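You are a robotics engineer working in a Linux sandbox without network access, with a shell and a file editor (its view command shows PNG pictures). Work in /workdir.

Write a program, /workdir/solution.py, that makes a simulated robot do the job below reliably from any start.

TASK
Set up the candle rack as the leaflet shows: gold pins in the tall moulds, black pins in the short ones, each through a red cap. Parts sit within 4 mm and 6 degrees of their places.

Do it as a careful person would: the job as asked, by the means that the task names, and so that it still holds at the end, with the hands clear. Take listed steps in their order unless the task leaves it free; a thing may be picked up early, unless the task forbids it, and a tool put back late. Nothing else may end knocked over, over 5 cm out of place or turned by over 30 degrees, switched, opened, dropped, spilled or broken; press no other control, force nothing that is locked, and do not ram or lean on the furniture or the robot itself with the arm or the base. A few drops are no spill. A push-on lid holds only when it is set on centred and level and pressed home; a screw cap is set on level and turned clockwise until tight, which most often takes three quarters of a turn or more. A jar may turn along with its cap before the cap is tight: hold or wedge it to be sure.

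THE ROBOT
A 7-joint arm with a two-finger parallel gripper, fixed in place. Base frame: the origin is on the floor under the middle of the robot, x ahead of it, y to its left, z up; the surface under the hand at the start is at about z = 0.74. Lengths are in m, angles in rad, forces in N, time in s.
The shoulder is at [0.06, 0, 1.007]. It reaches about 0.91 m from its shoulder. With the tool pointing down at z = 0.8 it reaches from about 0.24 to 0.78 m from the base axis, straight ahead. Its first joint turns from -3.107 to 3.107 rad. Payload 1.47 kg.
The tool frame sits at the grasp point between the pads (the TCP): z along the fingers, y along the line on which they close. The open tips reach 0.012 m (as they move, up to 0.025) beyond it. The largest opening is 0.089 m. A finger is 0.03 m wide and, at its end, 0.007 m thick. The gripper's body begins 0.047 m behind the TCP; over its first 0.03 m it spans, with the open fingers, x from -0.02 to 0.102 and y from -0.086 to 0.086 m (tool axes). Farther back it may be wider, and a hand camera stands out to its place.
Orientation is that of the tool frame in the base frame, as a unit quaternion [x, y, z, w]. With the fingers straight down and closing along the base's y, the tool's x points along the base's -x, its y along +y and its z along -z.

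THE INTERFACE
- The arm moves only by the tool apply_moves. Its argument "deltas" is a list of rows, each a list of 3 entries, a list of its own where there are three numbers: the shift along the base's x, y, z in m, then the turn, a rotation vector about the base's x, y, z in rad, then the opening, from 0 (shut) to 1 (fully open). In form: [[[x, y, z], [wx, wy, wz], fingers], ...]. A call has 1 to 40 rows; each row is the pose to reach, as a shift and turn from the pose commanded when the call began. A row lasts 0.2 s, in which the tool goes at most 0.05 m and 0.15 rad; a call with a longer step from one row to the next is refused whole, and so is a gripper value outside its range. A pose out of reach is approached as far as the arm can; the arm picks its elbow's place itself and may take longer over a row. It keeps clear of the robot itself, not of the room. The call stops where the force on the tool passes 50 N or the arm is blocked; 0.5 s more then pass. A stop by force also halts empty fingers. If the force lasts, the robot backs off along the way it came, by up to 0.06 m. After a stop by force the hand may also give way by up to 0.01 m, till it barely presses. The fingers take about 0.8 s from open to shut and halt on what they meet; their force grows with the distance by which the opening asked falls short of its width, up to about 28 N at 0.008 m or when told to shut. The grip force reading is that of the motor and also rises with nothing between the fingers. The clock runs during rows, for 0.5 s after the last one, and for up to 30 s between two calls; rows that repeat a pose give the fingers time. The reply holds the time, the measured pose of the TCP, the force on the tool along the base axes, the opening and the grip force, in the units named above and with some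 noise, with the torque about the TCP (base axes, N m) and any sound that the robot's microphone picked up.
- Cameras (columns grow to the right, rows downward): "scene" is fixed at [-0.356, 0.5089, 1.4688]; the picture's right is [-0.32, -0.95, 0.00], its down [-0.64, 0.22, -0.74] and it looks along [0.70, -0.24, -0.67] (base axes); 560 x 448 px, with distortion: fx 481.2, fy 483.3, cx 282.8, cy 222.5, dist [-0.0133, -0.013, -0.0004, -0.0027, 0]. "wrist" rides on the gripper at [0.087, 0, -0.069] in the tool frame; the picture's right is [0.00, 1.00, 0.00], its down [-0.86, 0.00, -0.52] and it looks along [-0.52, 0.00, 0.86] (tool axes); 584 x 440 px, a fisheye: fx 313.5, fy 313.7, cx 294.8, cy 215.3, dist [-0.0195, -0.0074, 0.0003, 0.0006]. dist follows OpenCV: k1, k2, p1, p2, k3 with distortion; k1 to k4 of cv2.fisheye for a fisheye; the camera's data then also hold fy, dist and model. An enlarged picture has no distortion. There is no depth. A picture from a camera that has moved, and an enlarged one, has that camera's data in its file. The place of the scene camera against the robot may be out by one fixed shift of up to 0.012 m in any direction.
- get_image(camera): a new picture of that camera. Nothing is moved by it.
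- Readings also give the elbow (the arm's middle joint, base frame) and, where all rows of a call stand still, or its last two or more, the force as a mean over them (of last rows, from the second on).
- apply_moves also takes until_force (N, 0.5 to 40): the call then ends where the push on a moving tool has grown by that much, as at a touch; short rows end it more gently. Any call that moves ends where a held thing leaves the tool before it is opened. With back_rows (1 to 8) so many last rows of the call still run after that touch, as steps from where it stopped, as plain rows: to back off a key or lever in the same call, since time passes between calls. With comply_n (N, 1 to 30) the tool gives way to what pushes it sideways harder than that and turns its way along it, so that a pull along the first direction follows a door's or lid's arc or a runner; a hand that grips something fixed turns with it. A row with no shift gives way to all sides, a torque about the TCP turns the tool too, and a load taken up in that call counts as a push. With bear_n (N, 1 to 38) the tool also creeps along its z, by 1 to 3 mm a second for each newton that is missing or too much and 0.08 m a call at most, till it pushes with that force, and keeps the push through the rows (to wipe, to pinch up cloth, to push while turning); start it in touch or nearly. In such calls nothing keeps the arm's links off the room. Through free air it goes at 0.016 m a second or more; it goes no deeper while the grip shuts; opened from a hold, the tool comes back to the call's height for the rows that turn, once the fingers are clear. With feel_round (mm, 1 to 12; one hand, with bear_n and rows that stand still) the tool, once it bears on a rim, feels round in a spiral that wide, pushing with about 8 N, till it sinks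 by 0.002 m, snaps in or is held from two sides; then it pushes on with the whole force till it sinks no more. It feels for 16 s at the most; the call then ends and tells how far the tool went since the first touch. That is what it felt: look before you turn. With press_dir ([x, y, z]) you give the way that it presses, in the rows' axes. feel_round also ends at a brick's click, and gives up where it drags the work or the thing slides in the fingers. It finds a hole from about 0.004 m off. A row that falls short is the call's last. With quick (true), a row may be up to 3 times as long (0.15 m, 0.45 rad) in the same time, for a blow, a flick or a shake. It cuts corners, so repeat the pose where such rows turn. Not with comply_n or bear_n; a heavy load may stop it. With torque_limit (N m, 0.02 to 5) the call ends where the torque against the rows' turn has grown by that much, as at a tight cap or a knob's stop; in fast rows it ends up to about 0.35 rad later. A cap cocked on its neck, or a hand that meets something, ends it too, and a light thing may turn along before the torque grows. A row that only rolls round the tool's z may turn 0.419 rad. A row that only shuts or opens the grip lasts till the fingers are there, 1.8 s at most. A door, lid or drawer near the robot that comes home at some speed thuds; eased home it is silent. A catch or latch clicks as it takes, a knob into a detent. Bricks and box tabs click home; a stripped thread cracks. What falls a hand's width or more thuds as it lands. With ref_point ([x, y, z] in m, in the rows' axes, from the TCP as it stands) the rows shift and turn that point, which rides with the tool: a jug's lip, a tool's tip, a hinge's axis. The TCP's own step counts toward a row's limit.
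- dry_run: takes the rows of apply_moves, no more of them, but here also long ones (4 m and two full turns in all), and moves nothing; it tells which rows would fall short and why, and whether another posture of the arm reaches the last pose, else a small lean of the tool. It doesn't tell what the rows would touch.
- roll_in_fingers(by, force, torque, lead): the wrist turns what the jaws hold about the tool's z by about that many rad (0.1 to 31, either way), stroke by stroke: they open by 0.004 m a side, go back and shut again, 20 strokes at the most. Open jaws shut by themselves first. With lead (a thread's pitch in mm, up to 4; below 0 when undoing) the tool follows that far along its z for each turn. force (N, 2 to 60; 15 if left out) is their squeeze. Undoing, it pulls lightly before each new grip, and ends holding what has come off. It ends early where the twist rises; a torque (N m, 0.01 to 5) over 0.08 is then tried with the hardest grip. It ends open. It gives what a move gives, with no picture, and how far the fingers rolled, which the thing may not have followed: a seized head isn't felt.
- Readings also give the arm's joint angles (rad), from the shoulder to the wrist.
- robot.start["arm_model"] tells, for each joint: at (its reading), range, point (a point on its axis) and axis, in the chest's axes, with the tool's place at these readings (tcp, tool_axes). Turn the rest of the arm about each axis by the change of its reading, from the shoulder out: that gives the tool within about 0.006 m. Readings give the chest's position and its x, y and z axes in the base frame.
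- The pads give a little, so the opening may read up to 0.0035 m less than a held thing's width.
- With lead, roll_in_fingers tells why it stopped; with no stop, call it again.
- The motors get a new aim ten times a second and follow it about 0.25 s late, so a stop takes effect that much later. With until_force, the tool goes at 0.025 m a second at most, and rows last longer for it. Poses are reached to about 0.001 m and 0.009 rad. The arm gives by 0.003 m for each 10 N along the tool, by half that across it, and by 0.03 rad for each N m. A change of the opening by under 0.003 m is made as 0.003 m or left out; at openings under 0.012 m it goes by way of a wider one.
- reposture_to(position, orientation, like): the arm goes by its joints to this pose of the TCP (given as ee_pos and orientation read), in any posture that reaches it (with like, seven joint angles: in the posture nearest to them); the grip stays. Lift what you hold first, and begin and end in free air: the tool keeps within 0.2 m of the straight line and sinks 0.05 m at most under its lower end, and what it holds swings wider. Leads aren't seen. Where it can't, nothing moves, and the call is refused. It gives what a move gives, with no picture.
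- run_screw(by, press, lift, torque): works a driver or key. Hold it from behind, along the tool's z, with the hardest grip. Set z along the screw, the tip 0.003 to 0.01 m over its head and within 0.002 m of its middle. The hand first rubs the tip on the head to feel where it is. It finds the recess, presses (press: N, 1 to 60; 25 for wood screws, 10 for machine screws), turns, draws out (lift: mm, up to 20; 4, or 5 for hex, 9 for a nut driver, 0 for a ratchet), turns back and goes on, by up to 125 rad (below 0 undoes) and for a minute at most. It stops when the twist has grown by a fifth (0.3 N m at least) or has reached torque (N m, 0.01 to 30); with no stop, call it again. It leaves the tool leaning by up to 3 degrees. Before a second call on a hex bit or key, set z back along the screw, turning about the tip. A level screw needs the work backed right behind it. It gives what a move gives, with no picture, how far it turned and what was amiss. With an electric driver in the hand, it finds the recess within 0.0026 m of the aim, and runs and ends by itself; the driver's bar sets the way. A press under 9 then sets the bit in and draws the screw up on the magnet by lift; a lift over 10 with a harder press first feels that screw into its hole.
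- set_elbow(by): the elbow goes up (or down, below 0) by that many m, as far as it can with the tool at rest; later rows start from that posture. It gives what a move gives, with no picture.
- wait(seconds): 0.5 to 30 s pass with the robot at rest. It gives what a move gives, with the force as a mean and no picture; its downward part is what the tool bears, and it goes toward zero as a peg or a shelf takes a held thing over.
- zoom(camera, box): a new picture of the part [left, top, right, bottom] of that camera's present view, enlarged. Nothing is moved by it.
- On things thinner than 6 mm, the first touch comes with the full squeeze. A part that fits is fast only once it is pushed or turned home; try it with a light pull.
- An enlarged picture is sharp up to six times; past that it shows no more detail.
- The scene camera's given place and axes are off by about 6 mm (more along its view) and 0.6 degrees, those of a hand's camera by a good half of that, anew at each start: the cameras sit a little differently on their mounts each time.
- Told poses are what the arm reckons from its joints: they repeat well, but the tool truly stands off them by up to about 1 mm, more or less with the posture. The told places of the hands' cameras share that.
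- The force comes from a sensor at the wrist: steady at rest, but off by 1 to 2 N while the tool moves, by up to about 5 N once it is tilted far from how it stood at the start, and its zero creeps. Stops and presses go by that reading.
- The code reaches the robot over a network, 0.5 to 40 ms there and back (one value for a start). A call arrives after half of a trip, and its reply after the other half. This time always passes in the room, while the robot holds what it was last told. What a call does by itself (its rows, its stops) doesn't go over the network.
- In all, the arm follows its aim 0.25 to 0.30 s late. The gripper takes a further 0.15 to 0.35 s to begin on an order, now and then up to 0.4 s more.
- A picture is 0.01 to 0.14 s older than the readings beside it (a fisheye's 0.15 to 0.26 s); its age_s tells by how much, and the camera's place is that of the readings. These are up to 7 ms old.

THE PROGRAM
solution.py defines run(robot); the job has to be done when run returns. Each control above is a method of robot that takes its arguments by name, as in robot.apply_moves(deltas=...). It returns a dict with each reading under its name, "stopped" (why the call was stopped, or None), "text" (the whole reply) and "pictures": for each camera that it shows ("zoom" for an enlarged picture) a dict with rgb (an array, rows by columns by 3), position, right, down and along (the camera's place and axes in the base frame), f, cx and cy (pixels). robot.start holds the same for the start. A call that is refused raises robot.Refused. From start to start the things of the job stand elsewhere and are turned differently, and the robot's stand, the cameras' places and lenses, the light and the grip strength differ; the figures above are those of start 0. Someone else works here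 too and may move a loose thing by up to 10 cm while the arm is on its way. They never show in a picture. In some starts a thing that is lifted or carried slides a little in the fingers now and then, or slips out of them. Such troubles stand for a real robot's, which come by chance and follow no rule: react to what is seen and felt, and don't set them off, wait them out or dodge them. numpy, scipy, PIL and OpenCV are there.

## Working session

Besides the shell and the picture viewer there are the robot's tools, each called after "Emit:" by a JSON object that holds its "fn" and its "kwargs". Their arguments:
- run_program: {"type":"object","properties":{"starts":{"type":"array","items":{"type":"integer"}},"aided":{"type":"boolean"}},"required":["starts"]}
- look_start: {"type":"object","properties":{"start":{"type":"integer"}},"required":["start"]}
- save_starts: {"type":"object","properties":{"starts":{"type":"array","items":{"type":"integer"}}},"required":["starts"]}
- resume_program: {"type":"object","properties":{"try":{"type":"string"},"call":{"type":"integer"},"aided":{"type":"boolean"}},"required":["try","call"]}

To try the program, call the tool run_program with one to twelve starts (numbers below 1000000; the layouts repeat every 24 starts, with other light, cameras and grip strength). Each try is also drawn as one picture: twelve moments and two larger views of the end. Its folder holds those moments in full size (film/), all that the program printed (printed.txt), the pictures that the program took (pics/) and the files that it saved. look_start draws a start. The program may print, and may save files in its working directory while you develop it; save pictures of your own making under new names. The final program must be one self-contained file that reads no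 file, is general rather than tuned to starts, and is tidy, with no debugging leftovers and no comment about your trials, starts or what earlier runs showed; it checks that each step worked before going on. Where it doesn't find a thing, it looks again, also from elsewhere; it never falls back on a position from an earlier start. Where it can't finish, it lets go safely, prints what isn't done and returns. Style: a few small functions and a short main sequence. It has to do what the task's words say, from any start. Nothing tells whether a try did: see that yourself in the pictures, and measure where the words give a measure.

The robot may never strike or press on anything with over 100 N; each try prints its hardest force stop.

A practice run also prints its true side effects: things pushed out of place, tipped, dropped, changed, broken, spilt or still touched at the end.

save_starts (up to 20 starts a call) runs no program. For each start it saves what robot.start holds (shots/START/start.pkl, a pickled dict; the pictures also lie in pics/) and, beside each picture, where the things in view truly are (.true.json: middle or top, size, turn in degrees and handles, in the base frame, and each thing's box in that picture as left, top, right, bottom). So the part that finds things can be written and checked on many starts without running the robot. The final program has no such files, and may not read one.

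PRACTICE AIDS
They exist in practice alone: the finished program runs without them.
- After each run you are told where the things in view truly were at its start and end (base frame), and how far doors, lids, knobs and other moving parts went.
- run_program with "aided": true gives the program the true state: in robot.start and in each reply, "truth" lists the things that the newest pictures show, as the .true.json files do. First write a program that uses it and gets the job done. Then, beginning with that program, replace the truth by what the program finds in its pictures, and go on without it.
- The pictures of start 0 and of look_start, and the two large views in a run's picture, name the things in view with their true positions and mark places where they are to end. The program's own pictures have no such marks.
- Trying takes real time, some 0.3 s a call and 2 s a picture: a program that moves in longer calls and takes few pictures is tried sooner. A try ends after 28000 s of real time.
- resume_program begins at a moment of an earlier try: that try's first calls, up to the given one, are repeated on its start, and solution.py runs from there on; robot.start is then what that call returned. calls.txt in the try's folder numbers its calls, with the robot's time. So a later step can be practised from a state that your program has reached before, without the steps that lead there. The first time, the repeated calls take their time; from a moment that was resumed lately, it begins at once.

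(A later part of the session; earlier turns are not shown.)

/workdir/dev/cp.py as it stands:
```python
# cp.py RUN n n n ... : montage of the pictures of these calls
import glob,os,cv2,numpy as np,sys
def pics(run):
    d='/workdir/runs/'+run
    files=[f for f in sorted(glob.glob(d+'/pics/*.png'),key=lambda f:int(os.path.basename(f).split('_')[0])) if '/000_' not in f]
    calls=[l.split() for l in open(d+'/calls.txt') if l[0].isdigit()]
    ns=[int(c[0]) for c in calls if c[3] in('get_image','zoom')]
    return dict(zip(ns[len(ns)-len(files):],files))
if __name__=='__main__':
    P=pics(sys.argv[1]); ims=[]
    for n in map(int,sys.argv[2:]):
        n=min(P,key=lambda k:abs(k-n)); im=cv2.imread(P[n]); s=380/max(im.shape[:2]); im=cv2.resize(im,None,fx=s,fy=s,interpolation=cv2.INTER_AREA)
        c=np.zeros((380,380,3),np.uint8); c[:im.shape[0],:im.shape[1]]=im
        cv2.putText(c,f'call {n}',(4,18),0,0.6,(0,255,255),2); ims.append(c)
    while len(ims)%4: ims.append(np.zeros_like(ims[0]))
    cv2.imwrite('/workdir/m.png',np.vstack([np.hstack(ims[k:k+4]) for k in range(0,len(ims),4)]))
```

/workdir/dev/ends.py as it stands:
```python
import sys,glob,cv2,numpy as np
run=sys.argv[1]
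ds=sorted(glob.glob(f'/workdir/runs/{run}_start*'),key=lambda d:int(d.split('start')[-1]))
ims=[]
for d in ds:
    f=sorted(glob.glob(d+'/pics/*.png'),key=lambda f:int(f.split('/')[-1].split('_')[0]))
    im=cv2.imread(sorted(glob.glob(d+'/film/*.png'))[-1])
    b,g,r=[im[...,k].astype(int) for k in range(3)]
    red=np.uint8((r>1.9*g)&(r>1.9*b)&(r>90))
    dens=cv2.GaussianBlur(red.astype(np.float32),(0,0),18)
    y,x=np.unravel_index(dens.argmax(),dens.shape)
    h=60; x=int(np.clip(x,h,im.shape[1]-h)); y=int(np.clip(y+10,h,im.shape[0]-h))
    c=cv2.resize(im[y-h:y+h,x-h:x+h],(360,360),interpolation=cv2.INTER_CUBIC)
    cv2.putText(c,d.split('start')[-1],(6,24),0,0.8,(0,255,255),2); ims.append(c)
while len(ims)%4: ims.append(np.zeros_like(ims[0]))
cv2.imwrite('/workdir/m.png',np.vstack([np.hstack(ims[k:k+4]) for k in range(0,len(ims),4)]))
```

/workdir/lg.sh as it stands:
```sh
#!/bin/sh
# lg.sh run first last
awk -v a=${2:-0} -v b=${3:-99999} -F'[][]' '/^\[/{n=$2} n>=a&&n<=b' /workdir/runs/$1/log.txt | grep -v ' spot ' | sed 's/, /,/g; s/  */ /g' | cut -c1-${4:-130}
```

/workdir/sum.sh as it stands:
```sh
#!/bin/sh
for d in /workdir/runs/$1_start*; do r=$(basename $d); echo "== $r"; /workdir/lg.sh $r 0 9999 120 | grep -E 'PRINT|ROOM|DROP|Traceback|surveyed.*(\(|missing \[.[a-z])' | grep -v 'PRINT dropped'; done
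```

Emit:
{"fn": "run_program", "kwargs": {"starts": [108,109,110,111,112,113,114,115,116,117,118,119]}}

```text
start 108: the program ran to its end; ended at 1022 s after 415 calls; force stops 0; side effects: none; picture: runs/032_start108/film.png
truly, at the start (base frame, m): candle rack middle [0.516, 0.332, 0.775], turned -45.0 degrees; hole plate middle [0.399, 0.203, 0.758], turned -49.0 degrees; tall candle mould middle [0.217, 0.31, 0.795], turned 152.0 degrees; long wick pin middle [0.936, 0.06, 0.805], turned 121.0 degrees; centring cap middle [0.447, 0.568, 0.746], turned -167.0 degrees; tall candle mould middle [0.359, 0.5, 0.795], turned 116.0 degrees; long wick pin middle [0.669, -0.104, 0.805], turned 97.0 degrees; centring cap middle [0.303, 0.391, 0.746], turned 45.0 degrees; tall candle mould middle [0.121, 0.4, 0.795], turned 127.0 degrees; long wick pin middle [0.822, 0.017, 0.805], turned -175.0 degrees; centring cap middle [0.133, 0.562, 0.746], turned -32.0 degrees; short candle mould middle [0.301, 0.545, 0.776], turned 70.0 degrees; short wick pin middle [0.703, 0.238, 0.786], turned -38.0 degrees; centring cap middle [0.607, 0.121, 0.746], turned 163.0 degrees; short candle mould middle [0.261, 0.456, 0.776], turned 55.0 degrees; short wick pin middle [0.603, -0.047, 0.786], turned 147.0 degrees
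truly, at the end (base frame, m): candle rack middle [0.516, 0.332, 0.775], turned -45.0 degrees; hole plate middle [0.517, 0.332, 0.799], turned -45.0 degrees; tall candle mould middle [0.491, 0.41, 0.82], turned 137.0 degrees; long wick pin middle [0.596, 0.306, 0.834], turned 150.0 degrees; centring cap middle [0.544, 0.255, 0.834], turned 118.0 degrees; tall candle mould middle [0.596, 0.306, 0.82], turned 56.0 degrees; long wick pin middle [0.492, 0.411, 0.834], turned 156.0 degrees; centring cap middle [0.491, 0.411, 0.872], turned 0.0 degrees; tall candle mould middle [0.544, 0.358, 0.82], turned 53.0 degrees; long wick pin middle [0.544, 0.358, 0.834], turned -144.0 degrees; centring cap middle [0.439, 0.359, 0.834], turned -46.0 degrees; short candle mould middle [0.49, 0.306, 0.801], turned 41.0 degrees; short wick pin middle [0.49, 0.306, 0.815], turned -22.0 degrees; centring cap middle [0.596, 0.307, 0.872], turned 133.0 degrees; short candle mould middle [0.439, 0.359, 0.801], turned 39.0 degrees; short wick pin middle [0.439, 0.359, 0.815], turned -168.0 degrees
0 said; last [] calls 415 real 602

start 109: the program ran to its end; ended at 1064 s after 442 calls; force stops 0; side effects: none; picture: runs/032_start109/film.png
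truly, at the start (base frame, m): candle rack middle [0.651, 0.282, 0.775], turned -46.0 degrees; hole plate middle [0.5, 0.153, 0.758], turned -48.0 degrees; tall candle mould middle [0.392, 0.419, 0.795], turned -90.0 degrees; long wick pin middle [0.899, -0.051, 0.805], turned 20.0 degrees; centring cap middle [0.333, 0.298, 0.746], turned 34.0 degrees; tall candle mould middle [0.296, 0.401, 0.795], turned 61.0 degrees; long wick pin middle [0.751, 0.067, 0.805], turned 127.0 degrees; centring cap middle [0.272, 0.229, 0.746], turned 25.0 degrees; tall candle mould middle [0.556, 0.441, 0.795], turned 8.0 degrees; long wick pin middle [0.634, 0.042, 0.805], turned -58.0 degrees; centring cap middle [0.355, 0.533, 0.746], turned 13.0 degrees; short candle mould middle [0.141, 0.407, 0.776], turned 119.0 degrees; short wick pin middle [0.785, -0.12, 0.786], turned -100.0 degrees; centring cap middle [0.597, -0.106, 0.746], turned 103.0 degrees; short candle mould middle [0.237, 0.348, 0.776], turned 97.0 degrees; short wick pin middle [0.834, 0.205, 0.786], turned 166.0 degrees
truly, at the end (base frame, m): candle rack middle [0.651, 0.282, 0.775], turned -46.0 degrees; hole plate middle [0.651, 0.282, 0.799], turned -46.0 degrees; tall candle mould middle [0.678, 0.307, 0.82], turned -137.0 degrees; long wick pin middle [0.729, 0.254, 0.834], turned 33.0 degrees; centring cap middle [0.678, 0.307, 0.872], turned -27.0 degrees; tall candle mould middle [0.627, 0.361, 0.82], turned 30.0 degrees; long wick pin middle [0.679, 0.307, 0.834], turned 156.0 degrees; centring cap middle [0.627, 0.361, 0.872], turned -21.0 degrees; tall candle mould middle [0.729, 0.254, 0.82], turned -23.0 degrees; long wick pin middle [0.627, 0.36, 0.834], turned -29.0 degrees; centring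 cap middle [0.573, 0.311, 0.834], turned -19.0 degrees; short candle mould middle [0.624, 0.257, 0.801], turned 72.0 degrees; short wick pin middle [0.624, 0.256, 0.815], turned -53.0 degrees; centring cap middle [0.729, 0.254, 0.872], turned 132.0 degrees; short candle mould middle [0.573, 0.31, 0.801], turned 65.0 degrees; short wick pin middle [0.677, 0.204, 0.815], turned 164.0 degrees
1 said; last ['[276] the black pin slipped out of the fingers'] calls 442 real 603

start 110: the program ran to its end; ended at 975 s after 416 calls; force stops 0; side effects: none; picture: runs/032_start110/film.png
truly, at the start (base frame, m): candle rack middle [0.544, 0.252, 0.775], turned -50.0 degrees; hole plate middle [0.416, 0.108, 0.758], turned -42.0 degrees; tall candle mould middle [0.231, 0.586, 0.795], turned 45.0 degrees; long wick pin middle [0.733, 0.044, 0.805], turned 14.0 degrees; centring cap middle [0.337, 0.602, 0.746], turned -40.0 degrees; tall candle mould middle [0.279, 0.235, 0.795], turned 55.0 degrees; long wick pin middle [0.709, 0.156, 0.805], turned -17.0 degrees; centring cap middle [0.499, 0.47, 0.746], turned 55.0 degrees; tall candle mould middle [0.162, 0.35, 0.795], turned 107.0 degrees; long wick pin middle [0.671, 0.019, 0.805], turned 136.0 degrees; centring cap middle [0.133, 0.433, 0.746], turned -120.0 degrees; short candle mould middle [0.21, 0.465, 0.776], turned 142.0 degrees; short wick pin middle [0.636, -0.054, 0.786], turned -65.0 degrees; centring cap middle [0.758, -0.148, 0.746], turned 147.0 degrees; short candle mould middle [0.597, 0.383, 0.776], turned 77.0 degrees; short wick pin middle [0.804, -0.09, 0.786], turned 88.0 degrees
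truly, at the end (base frame, m): candle rack middle [0.544, 0.252, 0.775], turned -50.0 degrees; hole plate middle [0.545, 0.252, 0.799], turned -50.0 degrees; tall candle mould middle [0.621, 0.218, 0.82], turned -36.0 degrees; long wick pin middle [0.621, 0.218, 0.834], turned 39.0 degrees; centring cap middle [0.47, 0.285, 0.834], turned -30.0 degrees; tall candle mould middle [0.526, 0.333, 0.82], turned 50.0 degrees; long wick pin middle [0.574, 0.275, 0.834], turned -7.0 degrees; centring cap middle [0.621, 0.219, 0.872], turned -10.0 degrees; tall candle mould middle [0.574, 0.275, 0.82], turned 27.0 degrees; long wick pin middle [0.527, 0.333, 0.834], turned 175.0 degrees; centring cap middle [0.526, 0.333, 0.872], turned 160.0 degrees; short candle mould middle [0.47, 0.286, 0.801], turned 107.0 degrees; short wick pin middle [0.518, 0.228, 0.815], turned -41.0 degrees; centring cap middle [0.517, 0.229, 0.834], turned 157.0 degrees; short candle mould middle [0.564, 0.172, 0.801], turned 25.0 degrees; short wick pin middle [0.564, 0.172, 0.815], turned 112.0 degrees
0 said; last [] calls 416 real 574

start 111: the program ran to its end; ended at 926 s after 372 calls; force stops 0; side effects: none; picture: runs/032_start111/film.png
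truly, at the start (base frame, m): candle rack middle [0.464, 0.324, 0.775], turned -43.0 degrees; hole plate middle [0.29, 0.223, 0.758], turned -48.0 degrees; tall candle mould middle [0.335, 0.627, 0.795], turned 35.0 degrees; long wick pin middle [0.618, 0.383, 0.805], turned 117.0 degrees; centring cap middle [0.156, 0.362, 0.746], turned -145.0 degrees; tall candle mould middle [0.442, 0.525, 0.795], turned -159.0 degrees; long wick pin middle [0.444, 0.037, 0.805], turned -58.0 degrees; centring cap middle [0.269, 0.726, 0.746], turned 68.0 degrees; tall candle mould middle [0.224, 0.517, 0.795], turned -37.0 degrees; long wick pin middle [0.68, 0.111, 0.805], turned 77.0 degrees; centring cap middle [0.051, 0.389, 0.746], turned -29.0 degrees; short candle mould middle [0.053, 0.58, 0.776], turned 109.0 degrees; short wick pin middle [0.743, 0.082, 0.786], turned -139.0 degrees; centring cap middle [0.547, -0.033, 0.746], turned 112.0 degrees; short candle mould middle [0.096, 0.464, 0.776], turned 98.0 degrees; short wick pin middle [0.658, 0.327, 0.786], turned -83.0 degrees
truly, at the end (base frame, m): candle rack middle [0.464, 0.324, 0.775], turned -43.0 degrees; hole plate middle [0.464, 0.324, 0.799], turned 137.0 degrees; tall candle mould middle [0.543, 0.301, 0.82], turned -23.0 degrees; long wick pin middle [0.543, 0.301, 0.834], turned 119.0 degrees; centring cap middle [0.434, 0.401, 0.872], turned 143.0 degrees; tall candle mould middle [0.489, 0.351, 0.82], turned 143.0 degrees; long wick pin middle [0.435, 0.402, 0.834], turned -10.0 degrees; centring cap middle [0.494, 0.247, 0.834], turned -5.0 degrees; tall candle mould middle [0.434, 0.401, 0.82], turned -65.0 degrees; long wick pin middle [0.49, 0.352, 0.834], turned 109.0 degrees; centring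 cap middle [0.489, 0.351, 0.872], turned -132.0 degrees; short candle mould middle [0.439, 0.298, 0.801], turned 52.0 degrees; short wick pin middle [0.494, 0.248, 0.815], turned -107.0 degrees; centring cap middle [0.543, 0.301, 0.872], turned 99.0 degrees; short candle mould middle [0.385, 0.348, 0.801], turned 55.0 degrees; short wick pin middle [0.44, 0.298, 0.815], turned -81.0 degrees
0 said; last [] calls 372 real 551

start 112: the program ran to its end; ended at 971 s after 408 calls; force stops 0; side effects: none; picture: runs/032_start112/film.png
truly, at the start (base frame, m): candle rack middle [0.548, 0.072, 0.775], turned 70.0 degrees; hole plate middle [0.321, 0.143, 0.758], turned -97.0 degrees; tall candle mould middle [0.476, 0.532, 0.795], turned 99.0 degrees; long wick pin middle [0.531, -0.169, 0.805], turned -155.0 degrees; centring cap middle [0.292, 0.458, 0.746], turned -120.0 degrees; tall candle mould middle [0.519, 0.333, 0.795], turned -147.0 degrees; long wick pin middle [0.602, -0.122, 0.805], turned -75.0 degrees; centring cap middle [0.596, 0.346, 0.746], turned 89.0 degrees; tall candle mould middle [0.416, 0.323, 0.795], turned 22.0 degrees; long wick pin middle [0.654, -0.216, 0.805], turned 21.0 degrees; centring cap middle [0.6, 0.453, 0.746], turned 46.0 degrees; short candle mould middle [0.366, 0.506, 0.776], turned 177.0 degrees; short wick pin middle [0.269, -0.208, 0.786], turned -88.0 degrees; centring cap middle [0.323, -0.069, 0.746], turned 172.0 degrees; short candle mould middle [0.342, 0.351, 0.776], turned 3.0 degrees; short wick pin middle [0.426, -0.239, 0.786], turned -143.0 degrees
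truly, at the end (base frame, m): candle rack middle [0.548, 0.072, 0.775], turned 70.0 degrees; hole plate middle [0.549, 0.072, 0.799], turned -110.0 degrees; tall candle mould middle [0.558, -0.01, 0.82], turned 79.0 degrees; long wick pin middle [0.61, 0.129, 0.834], turned -131.0 degrees; centring cap middle [0.584, 0.059, 0.872], turned -140.0 degrees; tall candle mould middle [0.584, 0.059, 0.82], turned -152.0 degrees; long wick pin middle [0.584, 0.058, 0.834], turned -51.0 degrees; centring cap middle [0.54, 0.154, 0.834], turned 68.0 degrees; tall candle mould middle [0.61, 0.128, 0.82], turned -13.0 degrees; long wick pin middle [0.559, -0.011, 0.834], turned 30.0 degrees; centring cap middle [0.489, 0.016, 0.834], turned -64.0 degrees; short candle mould middle [0.489, 0.015, 0.801], turned 109.0 degrees; centring cap middle [0.61, 0.128, 0.872], turned -148.0 degrees; short candle mould middle [0.54, 0.154, 0.801], turned -17.0 degrees; short wick pin middle [0.49, 0.016, 0.815], turned -118.0 degrees; centring cap middle [0.515, 0.084, 0.834], turned -30.0 degrees
1 said; last ['[139] the short mould is not where it was'] calls 408 real 583

start 113: the program ran to its end; ended at 1328 s after 557 calls; force stops 0; side effects: none; picture: runs/032_start113/film.png
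truly, at the start (base frame, m): candle rack middle [0.557, 0.121, 0.775], turned -88.0 degrees; hole plate middle [0.372, 0.164, 0.758], turned -91.0 degrees; tall candle mould middle [0.531, 0.388, 0.795], turned -143.0 degrees; long wick pin middle [0.678, 0.057, 0.805], turned 165.0 degrees; centring cap middle [0.515, 0.495, 0.746], turned -60.0 degrees; tall candle mould middle [0.623, 0.508, 0.795], turned -68.0 degrees; long wick pin middle [0.463, -0.268, 0.805], turned -160.0 degrees; centring cap middle [0.366, 0.442, 0.746], turned 71.0 degrees; tall candle mould middle [0.644, 0.306, 0.795], turned 30.0 degrees; long wick pin middle [0.528, -0.328, 0.805], turned 44.0 degrees; centring cap middle [0.448, 0.372, 0.746], turned -108.0 degrees; short candle mould middle [0.641, 0.412, 0.776], turned 107.0 degrees; short wick pin middle [0.691, -0.052, 0.786], turned 46.0 degrees; centring cap middle [0.474, -0.1, 0.746], turned -5.0 degrees; short candle mould middle [0.354, 0.337, 0.776], turned 16.0 degrees; short wick pin middle [0.36, -0.234, 0.786], turned -9.0 degrees
truly, at the end (base frame, m): candle rack middle [0.557, 0.121, 0.775], turned -88.0 degrees; hole plate middle [0.557, 0.121, 0.799], turned -88.0 degrees; tall candle mould middle [0.59, 0.196, 0.82], turned -177.0 degrees; long wick pin middle [0.595, 0.123, 0.834], turned -175.0 degrees; centring cap middle [0.524, 0.046, 0.834], turned -148.0 degrees; tall candle mould middle [0.597, 0.048, 0.82], turned -66.0 degrees; long wick pin middle [0.598, 0.049, 0.834], turned -127.0 degrees; centring cap middle [0.519, 0.195, 0.834], turned 43.0 degrees; tall candle mould middle [0.595, 0.123, 0.82], turned 47.0 degrees; long wick pin middle [0.591, 0.196, 0.834], turned 101.0 degrees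; centring cap middle [0.519, 0.12, 0.834], turned -121.0 degrees; short candle mould middle [0.52, 0.119, 0.801], turned 94.0 degrees; short wick pin middle [0.524, 0.046, 0.815], turned 48.0 degrees; centring cap middle [0.595, 0.123, 0.872], turned 117.0 degrees; short candle mould middle [0.519, 0.195, 0.801], turned -12.0 degrees; short wick pin middle [0.52, 0.12, 0.815], turned 52.0 degrees
5 said; last ['[429] the cap slipped out of the fingers'] calls 557 real 749

start 114: the program ran to its end; ended at 978 s after 409 calls; force stops 0; side effects: none; picture: runs/032_start114/film.png
truly, at the start (base frame, m): candle rack middle [0.61, 0.044, 0.775], turned -86.0 degrees; hole plate middle [0.382, 0.029, 0.758], turned -87.0 degrees; tall candle mould middle [0.618, 0.341, 0.795], turned 10.0 degrees; long wick pin middle [0.634, -0.292, 0.805], turned -11.0 degrees; centring cap middle [0.409, 0.347, 0.746], turned -172.0 degrees; tall candle mould middle [0.486, 0.541, 0.795], turned 118.0 degrees; long wick pin middle [0.528, -0.235, 0.805], turned 93.0 degrees; centring cap middle [0.401, 0.226, 0.746], turned -52.0 degrees; tall candle mould middle [0.501, 0.231, 0.795], turned -145.0 degrees; long wick pin middle [0.613, -0.357, 0.805], turned 78.0 degrees; centring cap middle [0.38, 0.463, 0.746], turned -140.0 degrees; short candle mould middle [0.495, 0.416, 0.776], turned 157.0 degrees; short wick pin middle [0.687, -0.226, 0.786], turned -47.0 degrees; centring cap middle [0.339, -0.211, 0.746], turned 15.0 degrees; short candle mould middle [0.666, 0.262, 0.776], turned 46.0 degrees; short wick pin middle [0.345, -0.398, 0.786], turned 169.0 degrees
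truly, at the end (base frame, m): candle rack middle [0.61, 0.044, 0.775], turned -86.0 degrees; hole plate middle [0.611, 0.044, 0.799], turned -86.0 degrees; tall candle mould middle [0.649, 0.047, 0.82], turned 30.0 degrees; long wick pin middle [0.649, 0.047, 0.834], turned 23.0 degrees; centring cap middle [0.57, 0.115, 0.834], turned 162.0 degrees; tall candle mould middle [0.654, -0.028, 0.82], turned 33.0 degrees; long wick pin middle [0.643, 0.119, 0.834], turned 127.0 degrees; centring cap middle [0.649, 0.047, 0.872], turned -18.0 degrees; tall candle mould middle [0.643, 0.12, 0.82], turned -171.0 degrees; long wick pin middle [0.655, -0.029, 0.834], turned 111.0 degrees; centring cap middle [0.58, -0.034, 0.834], turned 126.0 degrees; short candle mould middle [0.57, 0.115, 0.801], turned 124.0 degrees; short wick pin middle [0.581, -0.034, 0.815], turned -42.0 degrees; centring cap middle [0.643, 0.12, 0.872], turned 94.0 degrees; short candle mould middle [0.576, 0.041, 0.801], turned 20.0 degrees; centring cap middle [0.654, -0.029, 0.872], turned -101.0 degrees
0 said; last [] calls 409 real 561

start 115: the program ran to its end; ended at 994 s after 408 calls; force stops 0; side effects: none; picture: runs/032_start115/film.png
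truly, at the start (base frame, m): candle rack middle [0.542, -0.191, 0.775], turned -106.0 degrees; hole plate middle [0.334, -0.117, 0.758], turned -98.0 degrees; tall candle mould middle [0.445, 0.123, 0.795], turned -82.0 degrees; long wick pin middle [0.546, -0.503, 0.805], turned 23.0 degrees; centring cap middle [0.628, 0.016, 0.746], turned 123.0 degrees; tall candle mould middle [0.459, 0.231, 0.795], turned -49.0 degrees; long wick pin middle [0.699, -0.551, 0.805], turned 122.0 degrees; centring cap middle [0.581, 0.158, 0.746], turned -110.0 degrees; tall candle mould middle [0.34, 0.105, 0.795], turned 89.0 degrees; long wick pin middle [0.468, -0.524, 0.805], turned -67.0 degrees; centring cap middle [0.346, 0.301, 0.746], turned -136.0 degrees; short candle mould middle [0.541, 0.064, 0.776], turned -58.0 degrees; short wick pin middle [0.358, -0.295, 0.786], turned -166.0 degrees; centring cap middle [0.467, -0.387, 0.746], turned 154.0 degrees; short candle mould middle [0.269, 0.217, 0.776], turned -85.0 degrees; short wick pin middle [0.347, -0.524, 0.786], turned 84.0 degrees
truly, at the end (base frame, m): candle rack middle [0.542, -0.191, 0.775], turned -106.0 degrees; hole plate middle [0.542, -0.191, 0.799], turned -106.0 degrees; tall candle mould middle [0.578, -0.203, 0.82], turned -158.0 degrees; long wick pin middle [0.578, -0.203, 0.834], turned 52.0 degrees; centring cap middle [0.529, -0.109, 0.834], turned 122.0 degrees; tall candle mould middle [0.557, -0.274, 0.82], turned -141.0 degrees; long wick pin middle [0.558, -0.274, 0.834], turned -179.0 degrees; centring cap middle [0.578, -0.203, 0.872], turned 159.0 degrees; tall candle mould middle [0.6, -0.131, 0.82], turned 58.0 degrees; long wick pin middle [0.6, -0.132, 0.834], turned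 -39.0 degrees; centring cap middle [0.6, -0.131, 0.872], turned -153.0 degrees; short candle mould middle [0.508, -0.181, 0.801], turned -90.0 degrees; centring cap middle [0.558, -0.274, 0.872], turned 138.0 degrees; short candle mould middle [0.529, -0.11, 0.801], turned -145.0 degrees; short wick pin middle [0.509, -0.181, 0.815], turned 127.0 degrees; centring cap middle [0.487, -0.253, 0.834], turned -174.0 degrees
0 said; last [] calls 408 real 589

start 116: the program ran to its end; ended at 975 s after 408 calls; force stops 0; side effects: none; picture: runs/032_start116/film.png
truly, at the start (base frame, m): candle rack middle [0.559, -0.14, 0.775], turned 109.0 degrees; hole plate middle [0.339, -0.1, 0.758], turned -91.0 degrees; tall candle mould middle [0.622, 0.162, 0.795], turned 149.0 degrees; long wick pin middle [0.593, -0.323, 0.805], turned -108.0 degrees; centring cap middle [0.338, 0.118, 0.746], turned -72.0 degrees; tall candle mould middle [0.504, 0.059, 0.795], turned -124.0 degrees; long wick pin middle [0.659, -0.343, 0.805], turned -66.0 degrees; centring cap middle [0.535, 0.228, 0.746], turned -153.0 degrees; tall candle mould middle [0.665, 0.272, 0.795], turned -173.0 degrees; long wick pin middle [0.329, -0.554, 0.805], turned -165.0 degrees; centring cap middle [0.306, 0.351, 0.746], turned 160.0 degrees; short candle mould middle [0.429, 0.086, 0.776], turned -87.0 degrees; short wick pin middle [0.643, -0.414, 0.786], turned 138.0 degrees; centring cap middle [0.375, -0.3, 0.746], turned 102.0 degrees; short candle mould middle [0.429, 0.256, 0.776], turned 29.0 degrees; short wick pin middle [0.444, -0.369, 0.786], turned 21.0 degrees
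truly, at the end (base frame, m): candle rack middle [0.559, -0.14, 0.775], turned 109.0 degrees; hole plate middle [0.56, -0.14, 0.799], turned -71.0 degrees; tall candle mould middle [0.595, -0.128, 0.82], turned 108.0 degrees; long wick pin middle [0.596, -0.128, 0.834], turned -90.0 degrees; centring cap middle [0.569, -0.058, 0.872], turned -128.0 degrees; tall candle mould middle [0.57, -0.058, 0.82], turned -149.0 degrees; long wick pin middle [0.621, -0.199, 0.834], turned -63.0 degrees; centring cap middle [0.526, -0.152, 0.834], turned 141.0 degrees; tall candle mould middle [0.62, -0.198, 0.82], turned 132.0 degrees; long wick pin middle [0.57, -0.058, 0.834], turned -117.0 degrees; centring cap middle [0.596, -0.129, 0.872], turned 59.0 degrees; short candle mould middle [0.526, -0.152, 0.801], turned -113.0 degrees; short wick pin middle [0.551, -0.224, 0.815], turned 142.0 degrees; centring cap middle [0.62, -0.198, 0.872], turned 106.0 degrees; short candle mould middle [0.55, -0.223, 0.801], turned -28.0 degrees; short wick pin middle [0.527, -0.152, 0.815], turned 53.0 degrees
1 said; last ['[247] the black pin slipped out of the fingers'] calls 408 real 587

start 117: the program ran to its end; ended at 935 s after 389 calls; force stops 0; side effects: none; picture: runs/032_start117/film.png
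truly, at the start (base frame, m): candle rack middle [0.515, 0.0, 0.775], turned -90.0 degrees; hole plate middle [0.318, -0.02, 0.758], turned -84.0 degrees; tall candle mould middle [0.591, 0.47, 0.795], turned -58.0 degrees; long wick pin middle [0.532, -0.298, 0.805], turned -171.0 degrees; centring cap middle [0.289, 0.373, 0.746], turned -64.0 degrees; tall candle mould middle [0.384, 0.307, 0.795], turned 164.0 degrees; long wick pin middle [0.406, -0.348, 0.805], turned -66.0 degrees; centring cap middle [0.342, 0.169, 0.746], turned 124.0 degrees; tall candle mould middle [0.573, 0.366, 0.795], turned -79.0 degrees; long wick pin middle [0.495, -0.2, 0.805], turned 81.0 degrees; centring cap middle [0.489, 0.351, 0.746], turned 164.0 degrees; short candle mould middle [0.43, 0.483, 0.776], turned -66.0 degrees; short wick pin middle [0.622, -0.438, 0.786], turned -3.0 degrees; centring cap middle [0.28, -0.388, 0.746], turned -154.0 degrees; short candle mould middle [0.636, 0.164, 0.776], turned 73.0 degrees; short wick pin middle [0.375, -0.449, 0.786], turned 22.0 degrees
truly, at the end (base frame, m): candle rack middle [0.515, 0.0, 0.775], turned -90.0 degrees; hole plate middle [0.515, 0.0, 0.799], turned 90.0 degrees; tall candle mould middle [0.554, -0.075, 0.82], turned -147.0 degrees; long wick pin middle [0.554, -0.075, 0.834], turned -155.0 degrees; centring cap middle [0.478, 0.074, 0.834], turned -79.0 degrees; tall candle mould middle [0.553, 0.074, 0.82], turned 136.0 degrees; long wick pin middle [0.553, 0.0, 0.834], turned -20.0 degrees; centring cap middle [0.553, 0.001, 0.872], turned 34.0 degrees; tall candle mould middle [0.553, 0.0, 0.82], turned -58.0 degrees; long wick pin middle [0.553, 0.074, 0.834], turned 126.0 degrees; centring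 cap middle [0.478, -0.074, 0.834], turned 77.0 degrees; short candle mould middle [0.478, -0.074, 0.801], turned -122.0 degrees; short wick pin middle [0.479, -0.074, 0.815], turned 26.0 degrees; centring cap middle [0.479, 0.0, 0.834], turned -93.0 degrees; short candle mould middle [0.479, 0.0, 0.801], turned 58.0 degrees; centring cap middle [0.552, 0.074, 0.872], turned 82.0 degrees
0 said; last [] calls 389 real 553

start 118: the program ran to its end; ended at 988 s after 417 calls; force stops 0; side effects: none; picture: runs/032_start118/film.png
truly, at the start (base frame, m): candle rack middle [0.5, 0.285, 0.775], turned -46.0 degrees; hole plate middle [0.358, 0.164, 0.758], turned -55.0 degrees; tall candle mould middle [0.265, 0.553, 0.795], turned 22.0 degrees; long wick pin middle [0.666, 0.195, 0.805], turned -139.0 degrees; centring cap middle [0.317, 0.498, 0.746], turned 40.0 degrees; tall candle mould middle [0.38, 0.699, 0.795], turned 54.0 degrees; long wick pin middle [0.732, 0.064, 0.805], turned -137.0 degrees; centring cap middle [0.238, 0.442, 0.746], turned 77.0 degrees; tall candle mould middle [0.395, 0.455, 0.795], turned -166.0 degrees; long wick pin middle [0.757, -0.155, 0.805], turned 75.0 degrees; centring cap middle [0.054, 0.449, 0.746], turned -68.0 degrees; short candle mould middle [0.34, 0.404, 0.776], turned -31.0 degrees; short wick pin middle [0.587, 0.114, 0.786], turned -34.0 degrees; centring cap middle [0.669, -0.065, 0.746], turned 45.0 degrees; short candle mould middle [0.127, 0.654, 0.776], turned -45.0 degrees; short wick pin middle [0.653, 0.035, 0.786], turned -8.0 degrees
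truly, at the end (base frame, m): candle rack middle [0.5, 0.285, 0.775], turned -46.0 degrees; hole plate middle [0.5, 0.286, 0.799], turned -46.0 degrees; tall candle mould middle [0.526, 0.311, 0.82], turned -54.0 degrees; long wick pin middle [0.475, 0.364, 0.834], turned -109.0 degrees; centring cap middle [0.577, 0.259, 0.872], turned -36.0 degrees; tall candle mould middle [0.577, 0.258, 0.82], turned -7.0 degrees; long wick pin middle [0.527, 0.312, 0.834], turned -108.0 degrees; centring cap middle [0.526, 0.311, 0.872], turned -13.0 degrees; tall candle mould middle [0.475, 0.365, 0.82], turned 179.0 degrees; long wick pin middle [0.578, 0.258, 0.834], turned 120.0 degrees; centring cap middle [0.475, 0.364, 0.872], turned -159.0 degrees; short candle mould middle [0.421, 0.313, 0.801], turned -46.0 degrees; short wick pin middle [0.473, 0.261, 0.815], turned -20.0 degrees; centring cap middle [0.421, 0.313, 0.834], turned 60.0 degrees; short candle mould middle [0.524, 0.207, 0.801], turned -106.0 degrees; short wick pin middle [0.524, 0.207, 0.815], turned 22.0 degrees
0 said; last [] calls 417 real 571

start 119: the program ran to its end; ended at 1174 s after 496 calls; force stops 0; side effects: none; picture: runs/032_start119/film.png
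truly, at the start (base frame, m): candle rack middle [0.504, -0.046, 0.775], turned -94.0 degrees; hole plate middle [0.271, -0.044, 0.758], turned -90.0 degrees; tall candle mould middle [0.278, 0.146, 0.795], turned 96.0 degrees; long wick pin middle [0.333, -0.447, 0.805], turned -104.0 degrees; centring cap middle [0.315, 0.391, 0.746], turned -133.0 degrees; tall candle mould middle [0.518, 0.156, 0.795], turned 103.0 degrees; long wick pin middle [0.373, -0.314, 0.805], turned 31.0 degrees; centring cap middle [0.258, 0.301, 0.746], turned 164.0 degrees; tall candle mould middle [0.693, 0.321, 0.795], turned 99.0 degrees; long wick pin middle [0.243, -0.334, 0.805], turned 101.0 degrees; centring cap middle [0.505, 0.44, 0.746], turned 95.0 degrees; short candle mould middle [0.588, 0.386, 0.776], turned -50.0 degrees; short wick pin middle [0.288, -0.257, 0.786], turned -169.0 degrees; centring cap middle [0.257, -0.446, 0.746], turned 64.0 degrees; short candle mould middle [0.446, 0.329, 0.776], turned 114.0 degrees; short wick pin middle [0.422, -0.424, 0.786], turned 71.0 degrees
truly, at the end (base frame, m): candle rack middle [0.504, -0.046, 0.775], turned -94.0 degrees; hole plate middle [0.505, -0.047, 0.799], turned -94.0 degrees; tall candle mould middle [0.547, 0.024, 0.82], turned 62.0 degrees; long wick pin middle [0.537, -0.125, 0.834], turned -59.0 degrees; centring cap middle [0.542, -0.049, 0.872], turned 103.0 degrees; tall candle mould middle [0.542, -0.049, 0.82], turned 38.0 degrees; long wick pin middle [0.542, -0.049, 0.834], turned 71.0 degrees; centring cap middle [0.548, 0.025, 0.872], turned 161.0 degrees; tall candle mould middle [0.536, -0.124, 0.82], turned 25.0 degrees; long wick pin middle [0.548, 0.024, 0.834], turned 161.0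 degrees; centring cap middle [0.468, -0.043, 0.834], turned 1.0 degrees; short candle mould middle [0.463, -0.118, 0.801], turned -99.0 degrees; short wick pin middle [0.469, -0.044, 0.815], turned -128.0 degrees; centring cap middle [0.475, 0.03, 0.834], turned 150.0 degrees; short candle mould middle [0.468, -0.044, 0.801], turned 69.0 degrees; short wick pin middle [0.464, -0.119, 0.815], turned 98.0 degrees
3 said; last ['[381] the cap is not where it was'] calls 496 real 668
```

```bash
cd /workdir; ./sum.sh 032; python3 dev/ends.py 032
```

```text
== 032_start108
== 032_start109
[276] PRINT the black pin slipped out of the fingers
== 032_start110
== 032_start111
== 032_start112
[139] PRINT the short mould is not where it was
== 032_start113
[59] PRINT the tall mould slipped out of the fingers
[243] PRINT the gold pin does not go in
[273] PRINT the gold pin slipped out of the fingers
[365] PRINT the black pin slipped out of the fingers
[429] PRINT the cap slipped out of the fingers
== 032_start114
== 032_start115
== 032_start116
[247] PRINT the black pin slipped out of the fingers
== 032_start117
== 032_start118
== 032_start119
[232] PRINT the gold pin slipped out of the fingers
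[339] PRINT the cap slipped out of the fingers
[381] PRINT the cap is not where it was
```

View /workdir/m.png

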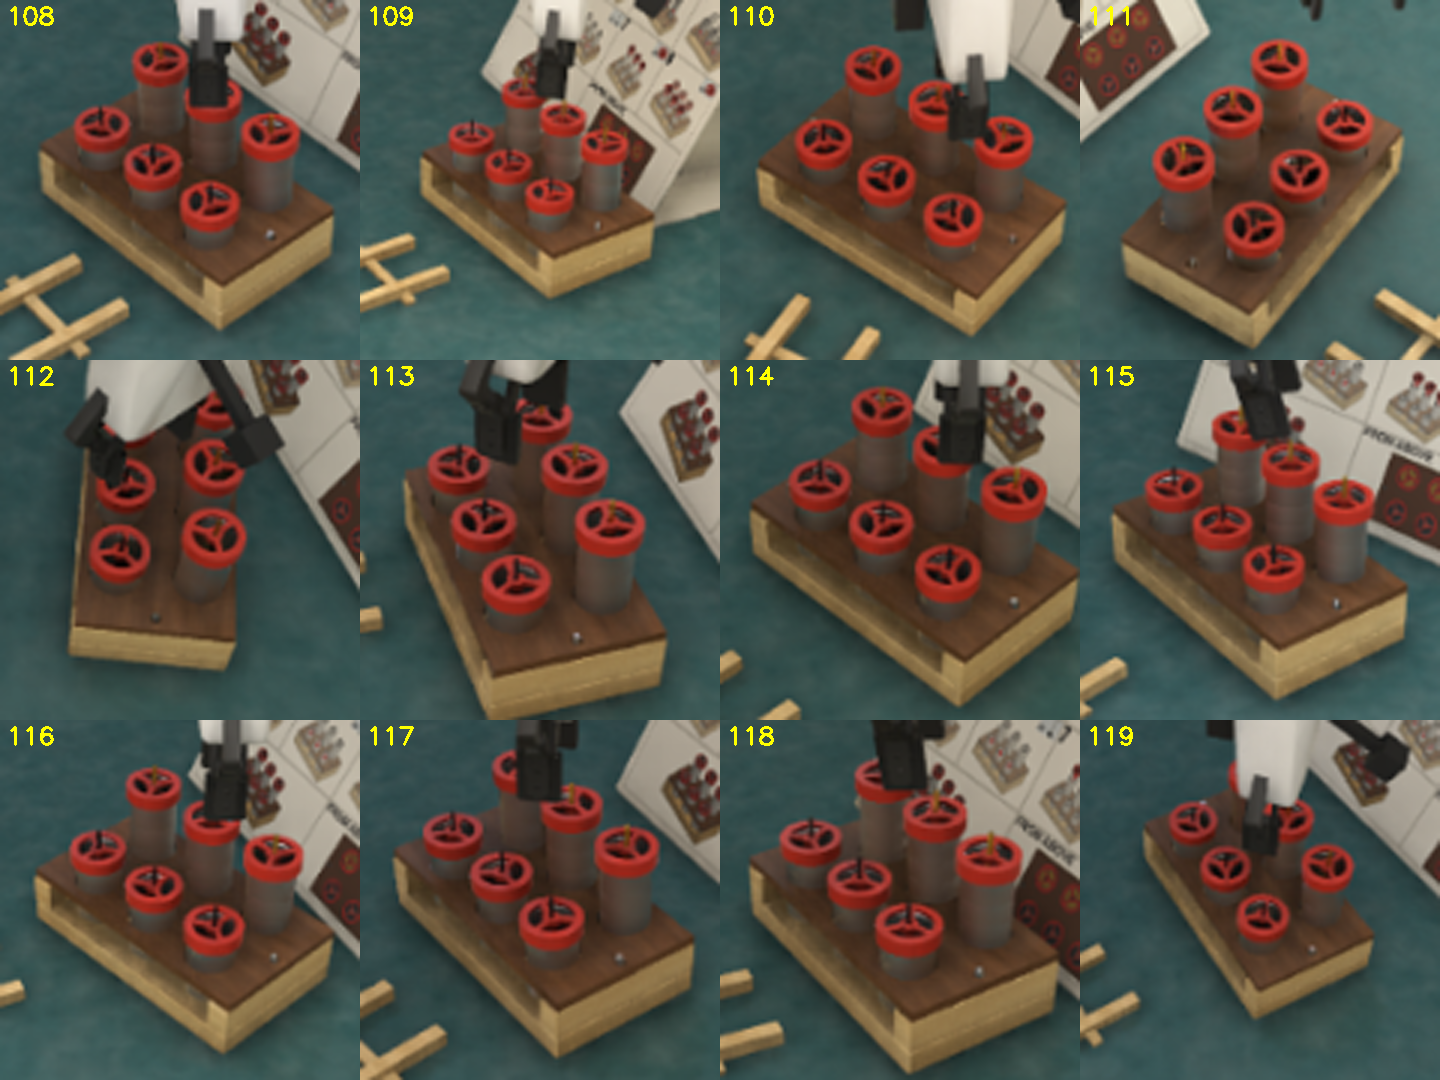

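```bash
cd /workdir; ./lg.sh 032_start113 195 247 165 | grep -v bring; python3 dev/cp.py 032_start113 207 211 212 228 229 258 264 268
```

```text
[195] fit L_eye_part gold pin q0.80 m68 d [0.4,-0.3,0.1] [0.0,0.0,0.0] at [462.3,-267.9,804.8] 
[197] lower 22.2 free moved [0.2,-0.1,-22.0] F [-0.1,-0.4,0.2] w 0.03
[198] held twist 3 lean 0 w 0.0039 
[202] fit L_measure_grip gold pin q0.73 m47 d [-0.0,0.0,0.2] [-0.1,0.1,0.0] at [591.6,197.3,949.1] 
[202] fit measure_grip gold pin q0.72 d [1.1,0.0,0.0] [-0.1,-0.6,-0.0] at [591.8,197.4,951.4]
[202] fit eye_seat tall mould q0.77 d [0.2,0.4,-0.0] [0.0,0.0,0.0] at [591.6,196.9,819.5]
[209] lower 112.6 hit moved [0.4,0.1,-104.6] F [0.2,-0.3,0.0] w 0.0039
[212] lower 112.7 hit moved [0.5,0.8,-105.0] F [0.2,0.0,0.2] w 0.0039
[215] lower 112.9 hit moved [0.6,0.2,-105.1] F [0.1,-0.4,0.4] w 0.0039
[219] lower 113.1 hit moved [-0.8,-0.6,-105.4] F [0.4,-0.3,0.2] w 0.0039
[223] fit L_measure_grip gold pin q0.74 m47 d [-0.0,0.1,0.1] [0.1,-0.1,-0.0] at [591.7,197.5,951.0] 
[223] fit measure_grip gold pin q0.75 d [0.4,0.1,0.0] [0.1,-0.1,-0.0] at [592.2,197.7,952.1]
[223] fit eye_seat tall mould q0.72 d [-0.6,0.1,0.0] [0.0,0.0,0.0] at [591.0,196.8,819.5]
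[225] lower 111.8 hit moved [0.4,0.1,-104.1] F [0.1,-0.4,0.5] w 0.0039
[228] lower 112.4 hit moved [0.8,0.1,-101.3] F [0.3,-0.3,0.3] w 0.0039
[234] lower 112.1 hit moved [0.0,0.5,-100.8] F [0.1,-0.6,0.5] w 0.0039
[242] lower 112.5 hit moved [0.9,1.1,-101.6] F [0.3,-0.1,0.7] w 0.0039
[243] PRINT the gold pin does not go in
[245] lower 33.0 hit moved [0.2,0.4,-13.9] F [0.0,-0.2,0.6] w 0.0039
[247] SURVEY
```

View /workdir/m.png

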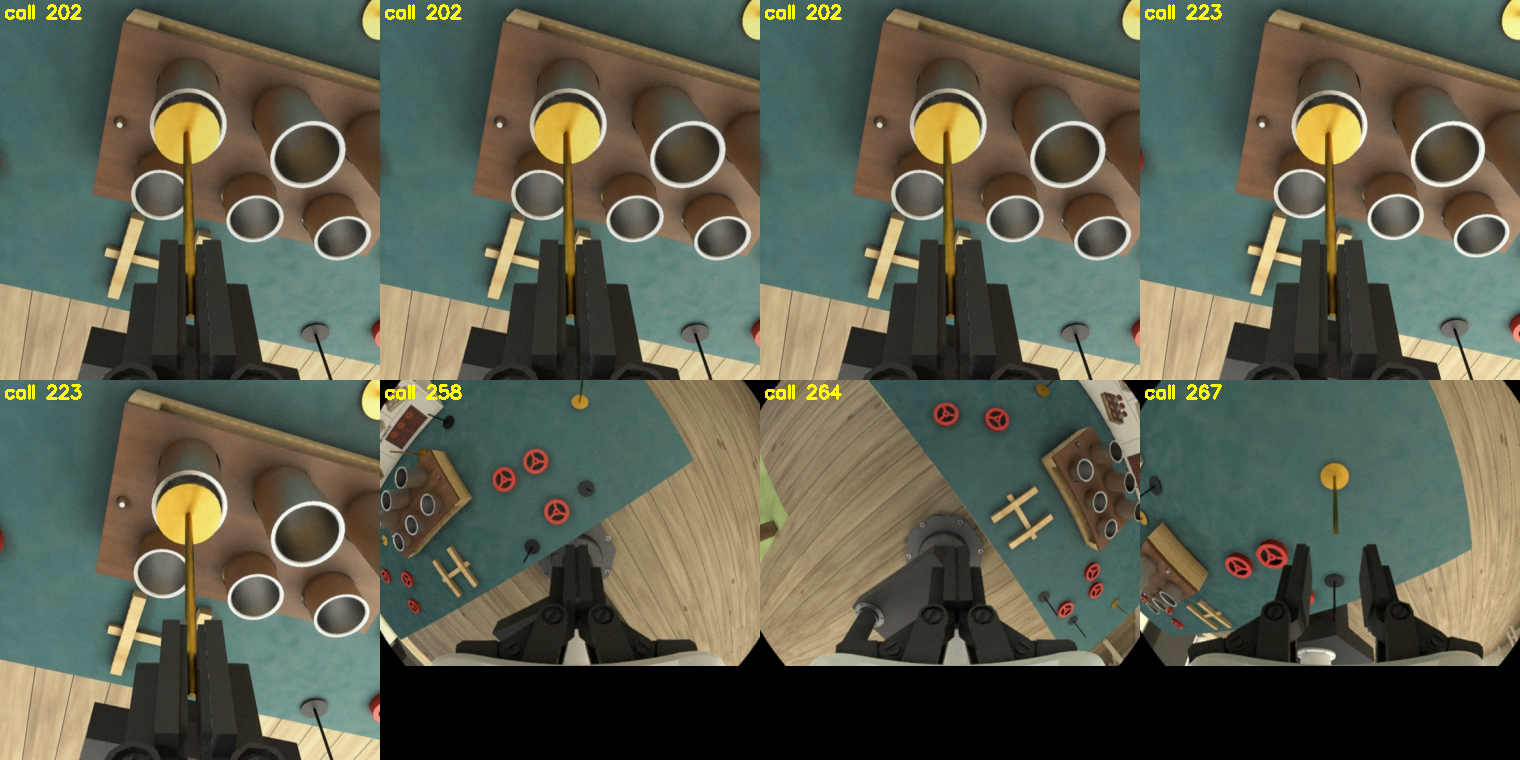

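```bash
cd /workdir/dev; grep -n "HANDLING" ../src/*.py | cut -c1-190
```

```text
../src/e_job.py:7:HANDLING = {
../src/e_job.py:15:HANDLING = {kind: np.array(sizes) * MM for kind, sizes in HANDLING.items()}
../src/e_job.py:24:    height, bite = SHAPES[kind].high[2], HANDLING[kind][2]
../src/e_job.py:36:    width = HANDLING[kind][0]
../src/e_job.py:53:    width = HANDLING[part.kind][0]
../src/e_job.py:69:    kind, gap = part.kind, HANDLING[part.kind][1]
../src/e_job.py:90:    _, room, _, entry, above = HANDLING[kind]
../src/e_job.py:134:    tip = fingertip(HANDLING[part.kind][0])
../src/e_job.py:164:    bench.arm.opening = HANDLING[part.kind][0] + 2 * gap
../src/e_job.py:171:    arm, width = bench.arm, HANDLING[part.kind][0]
../src/e_job.py:213:    arm.open(arm.width + 1.6 * HANDLING[part.kind][1])
../src/e_job.py:264:    _, gap, _, entry, above = HANDLING[part.kind]
```

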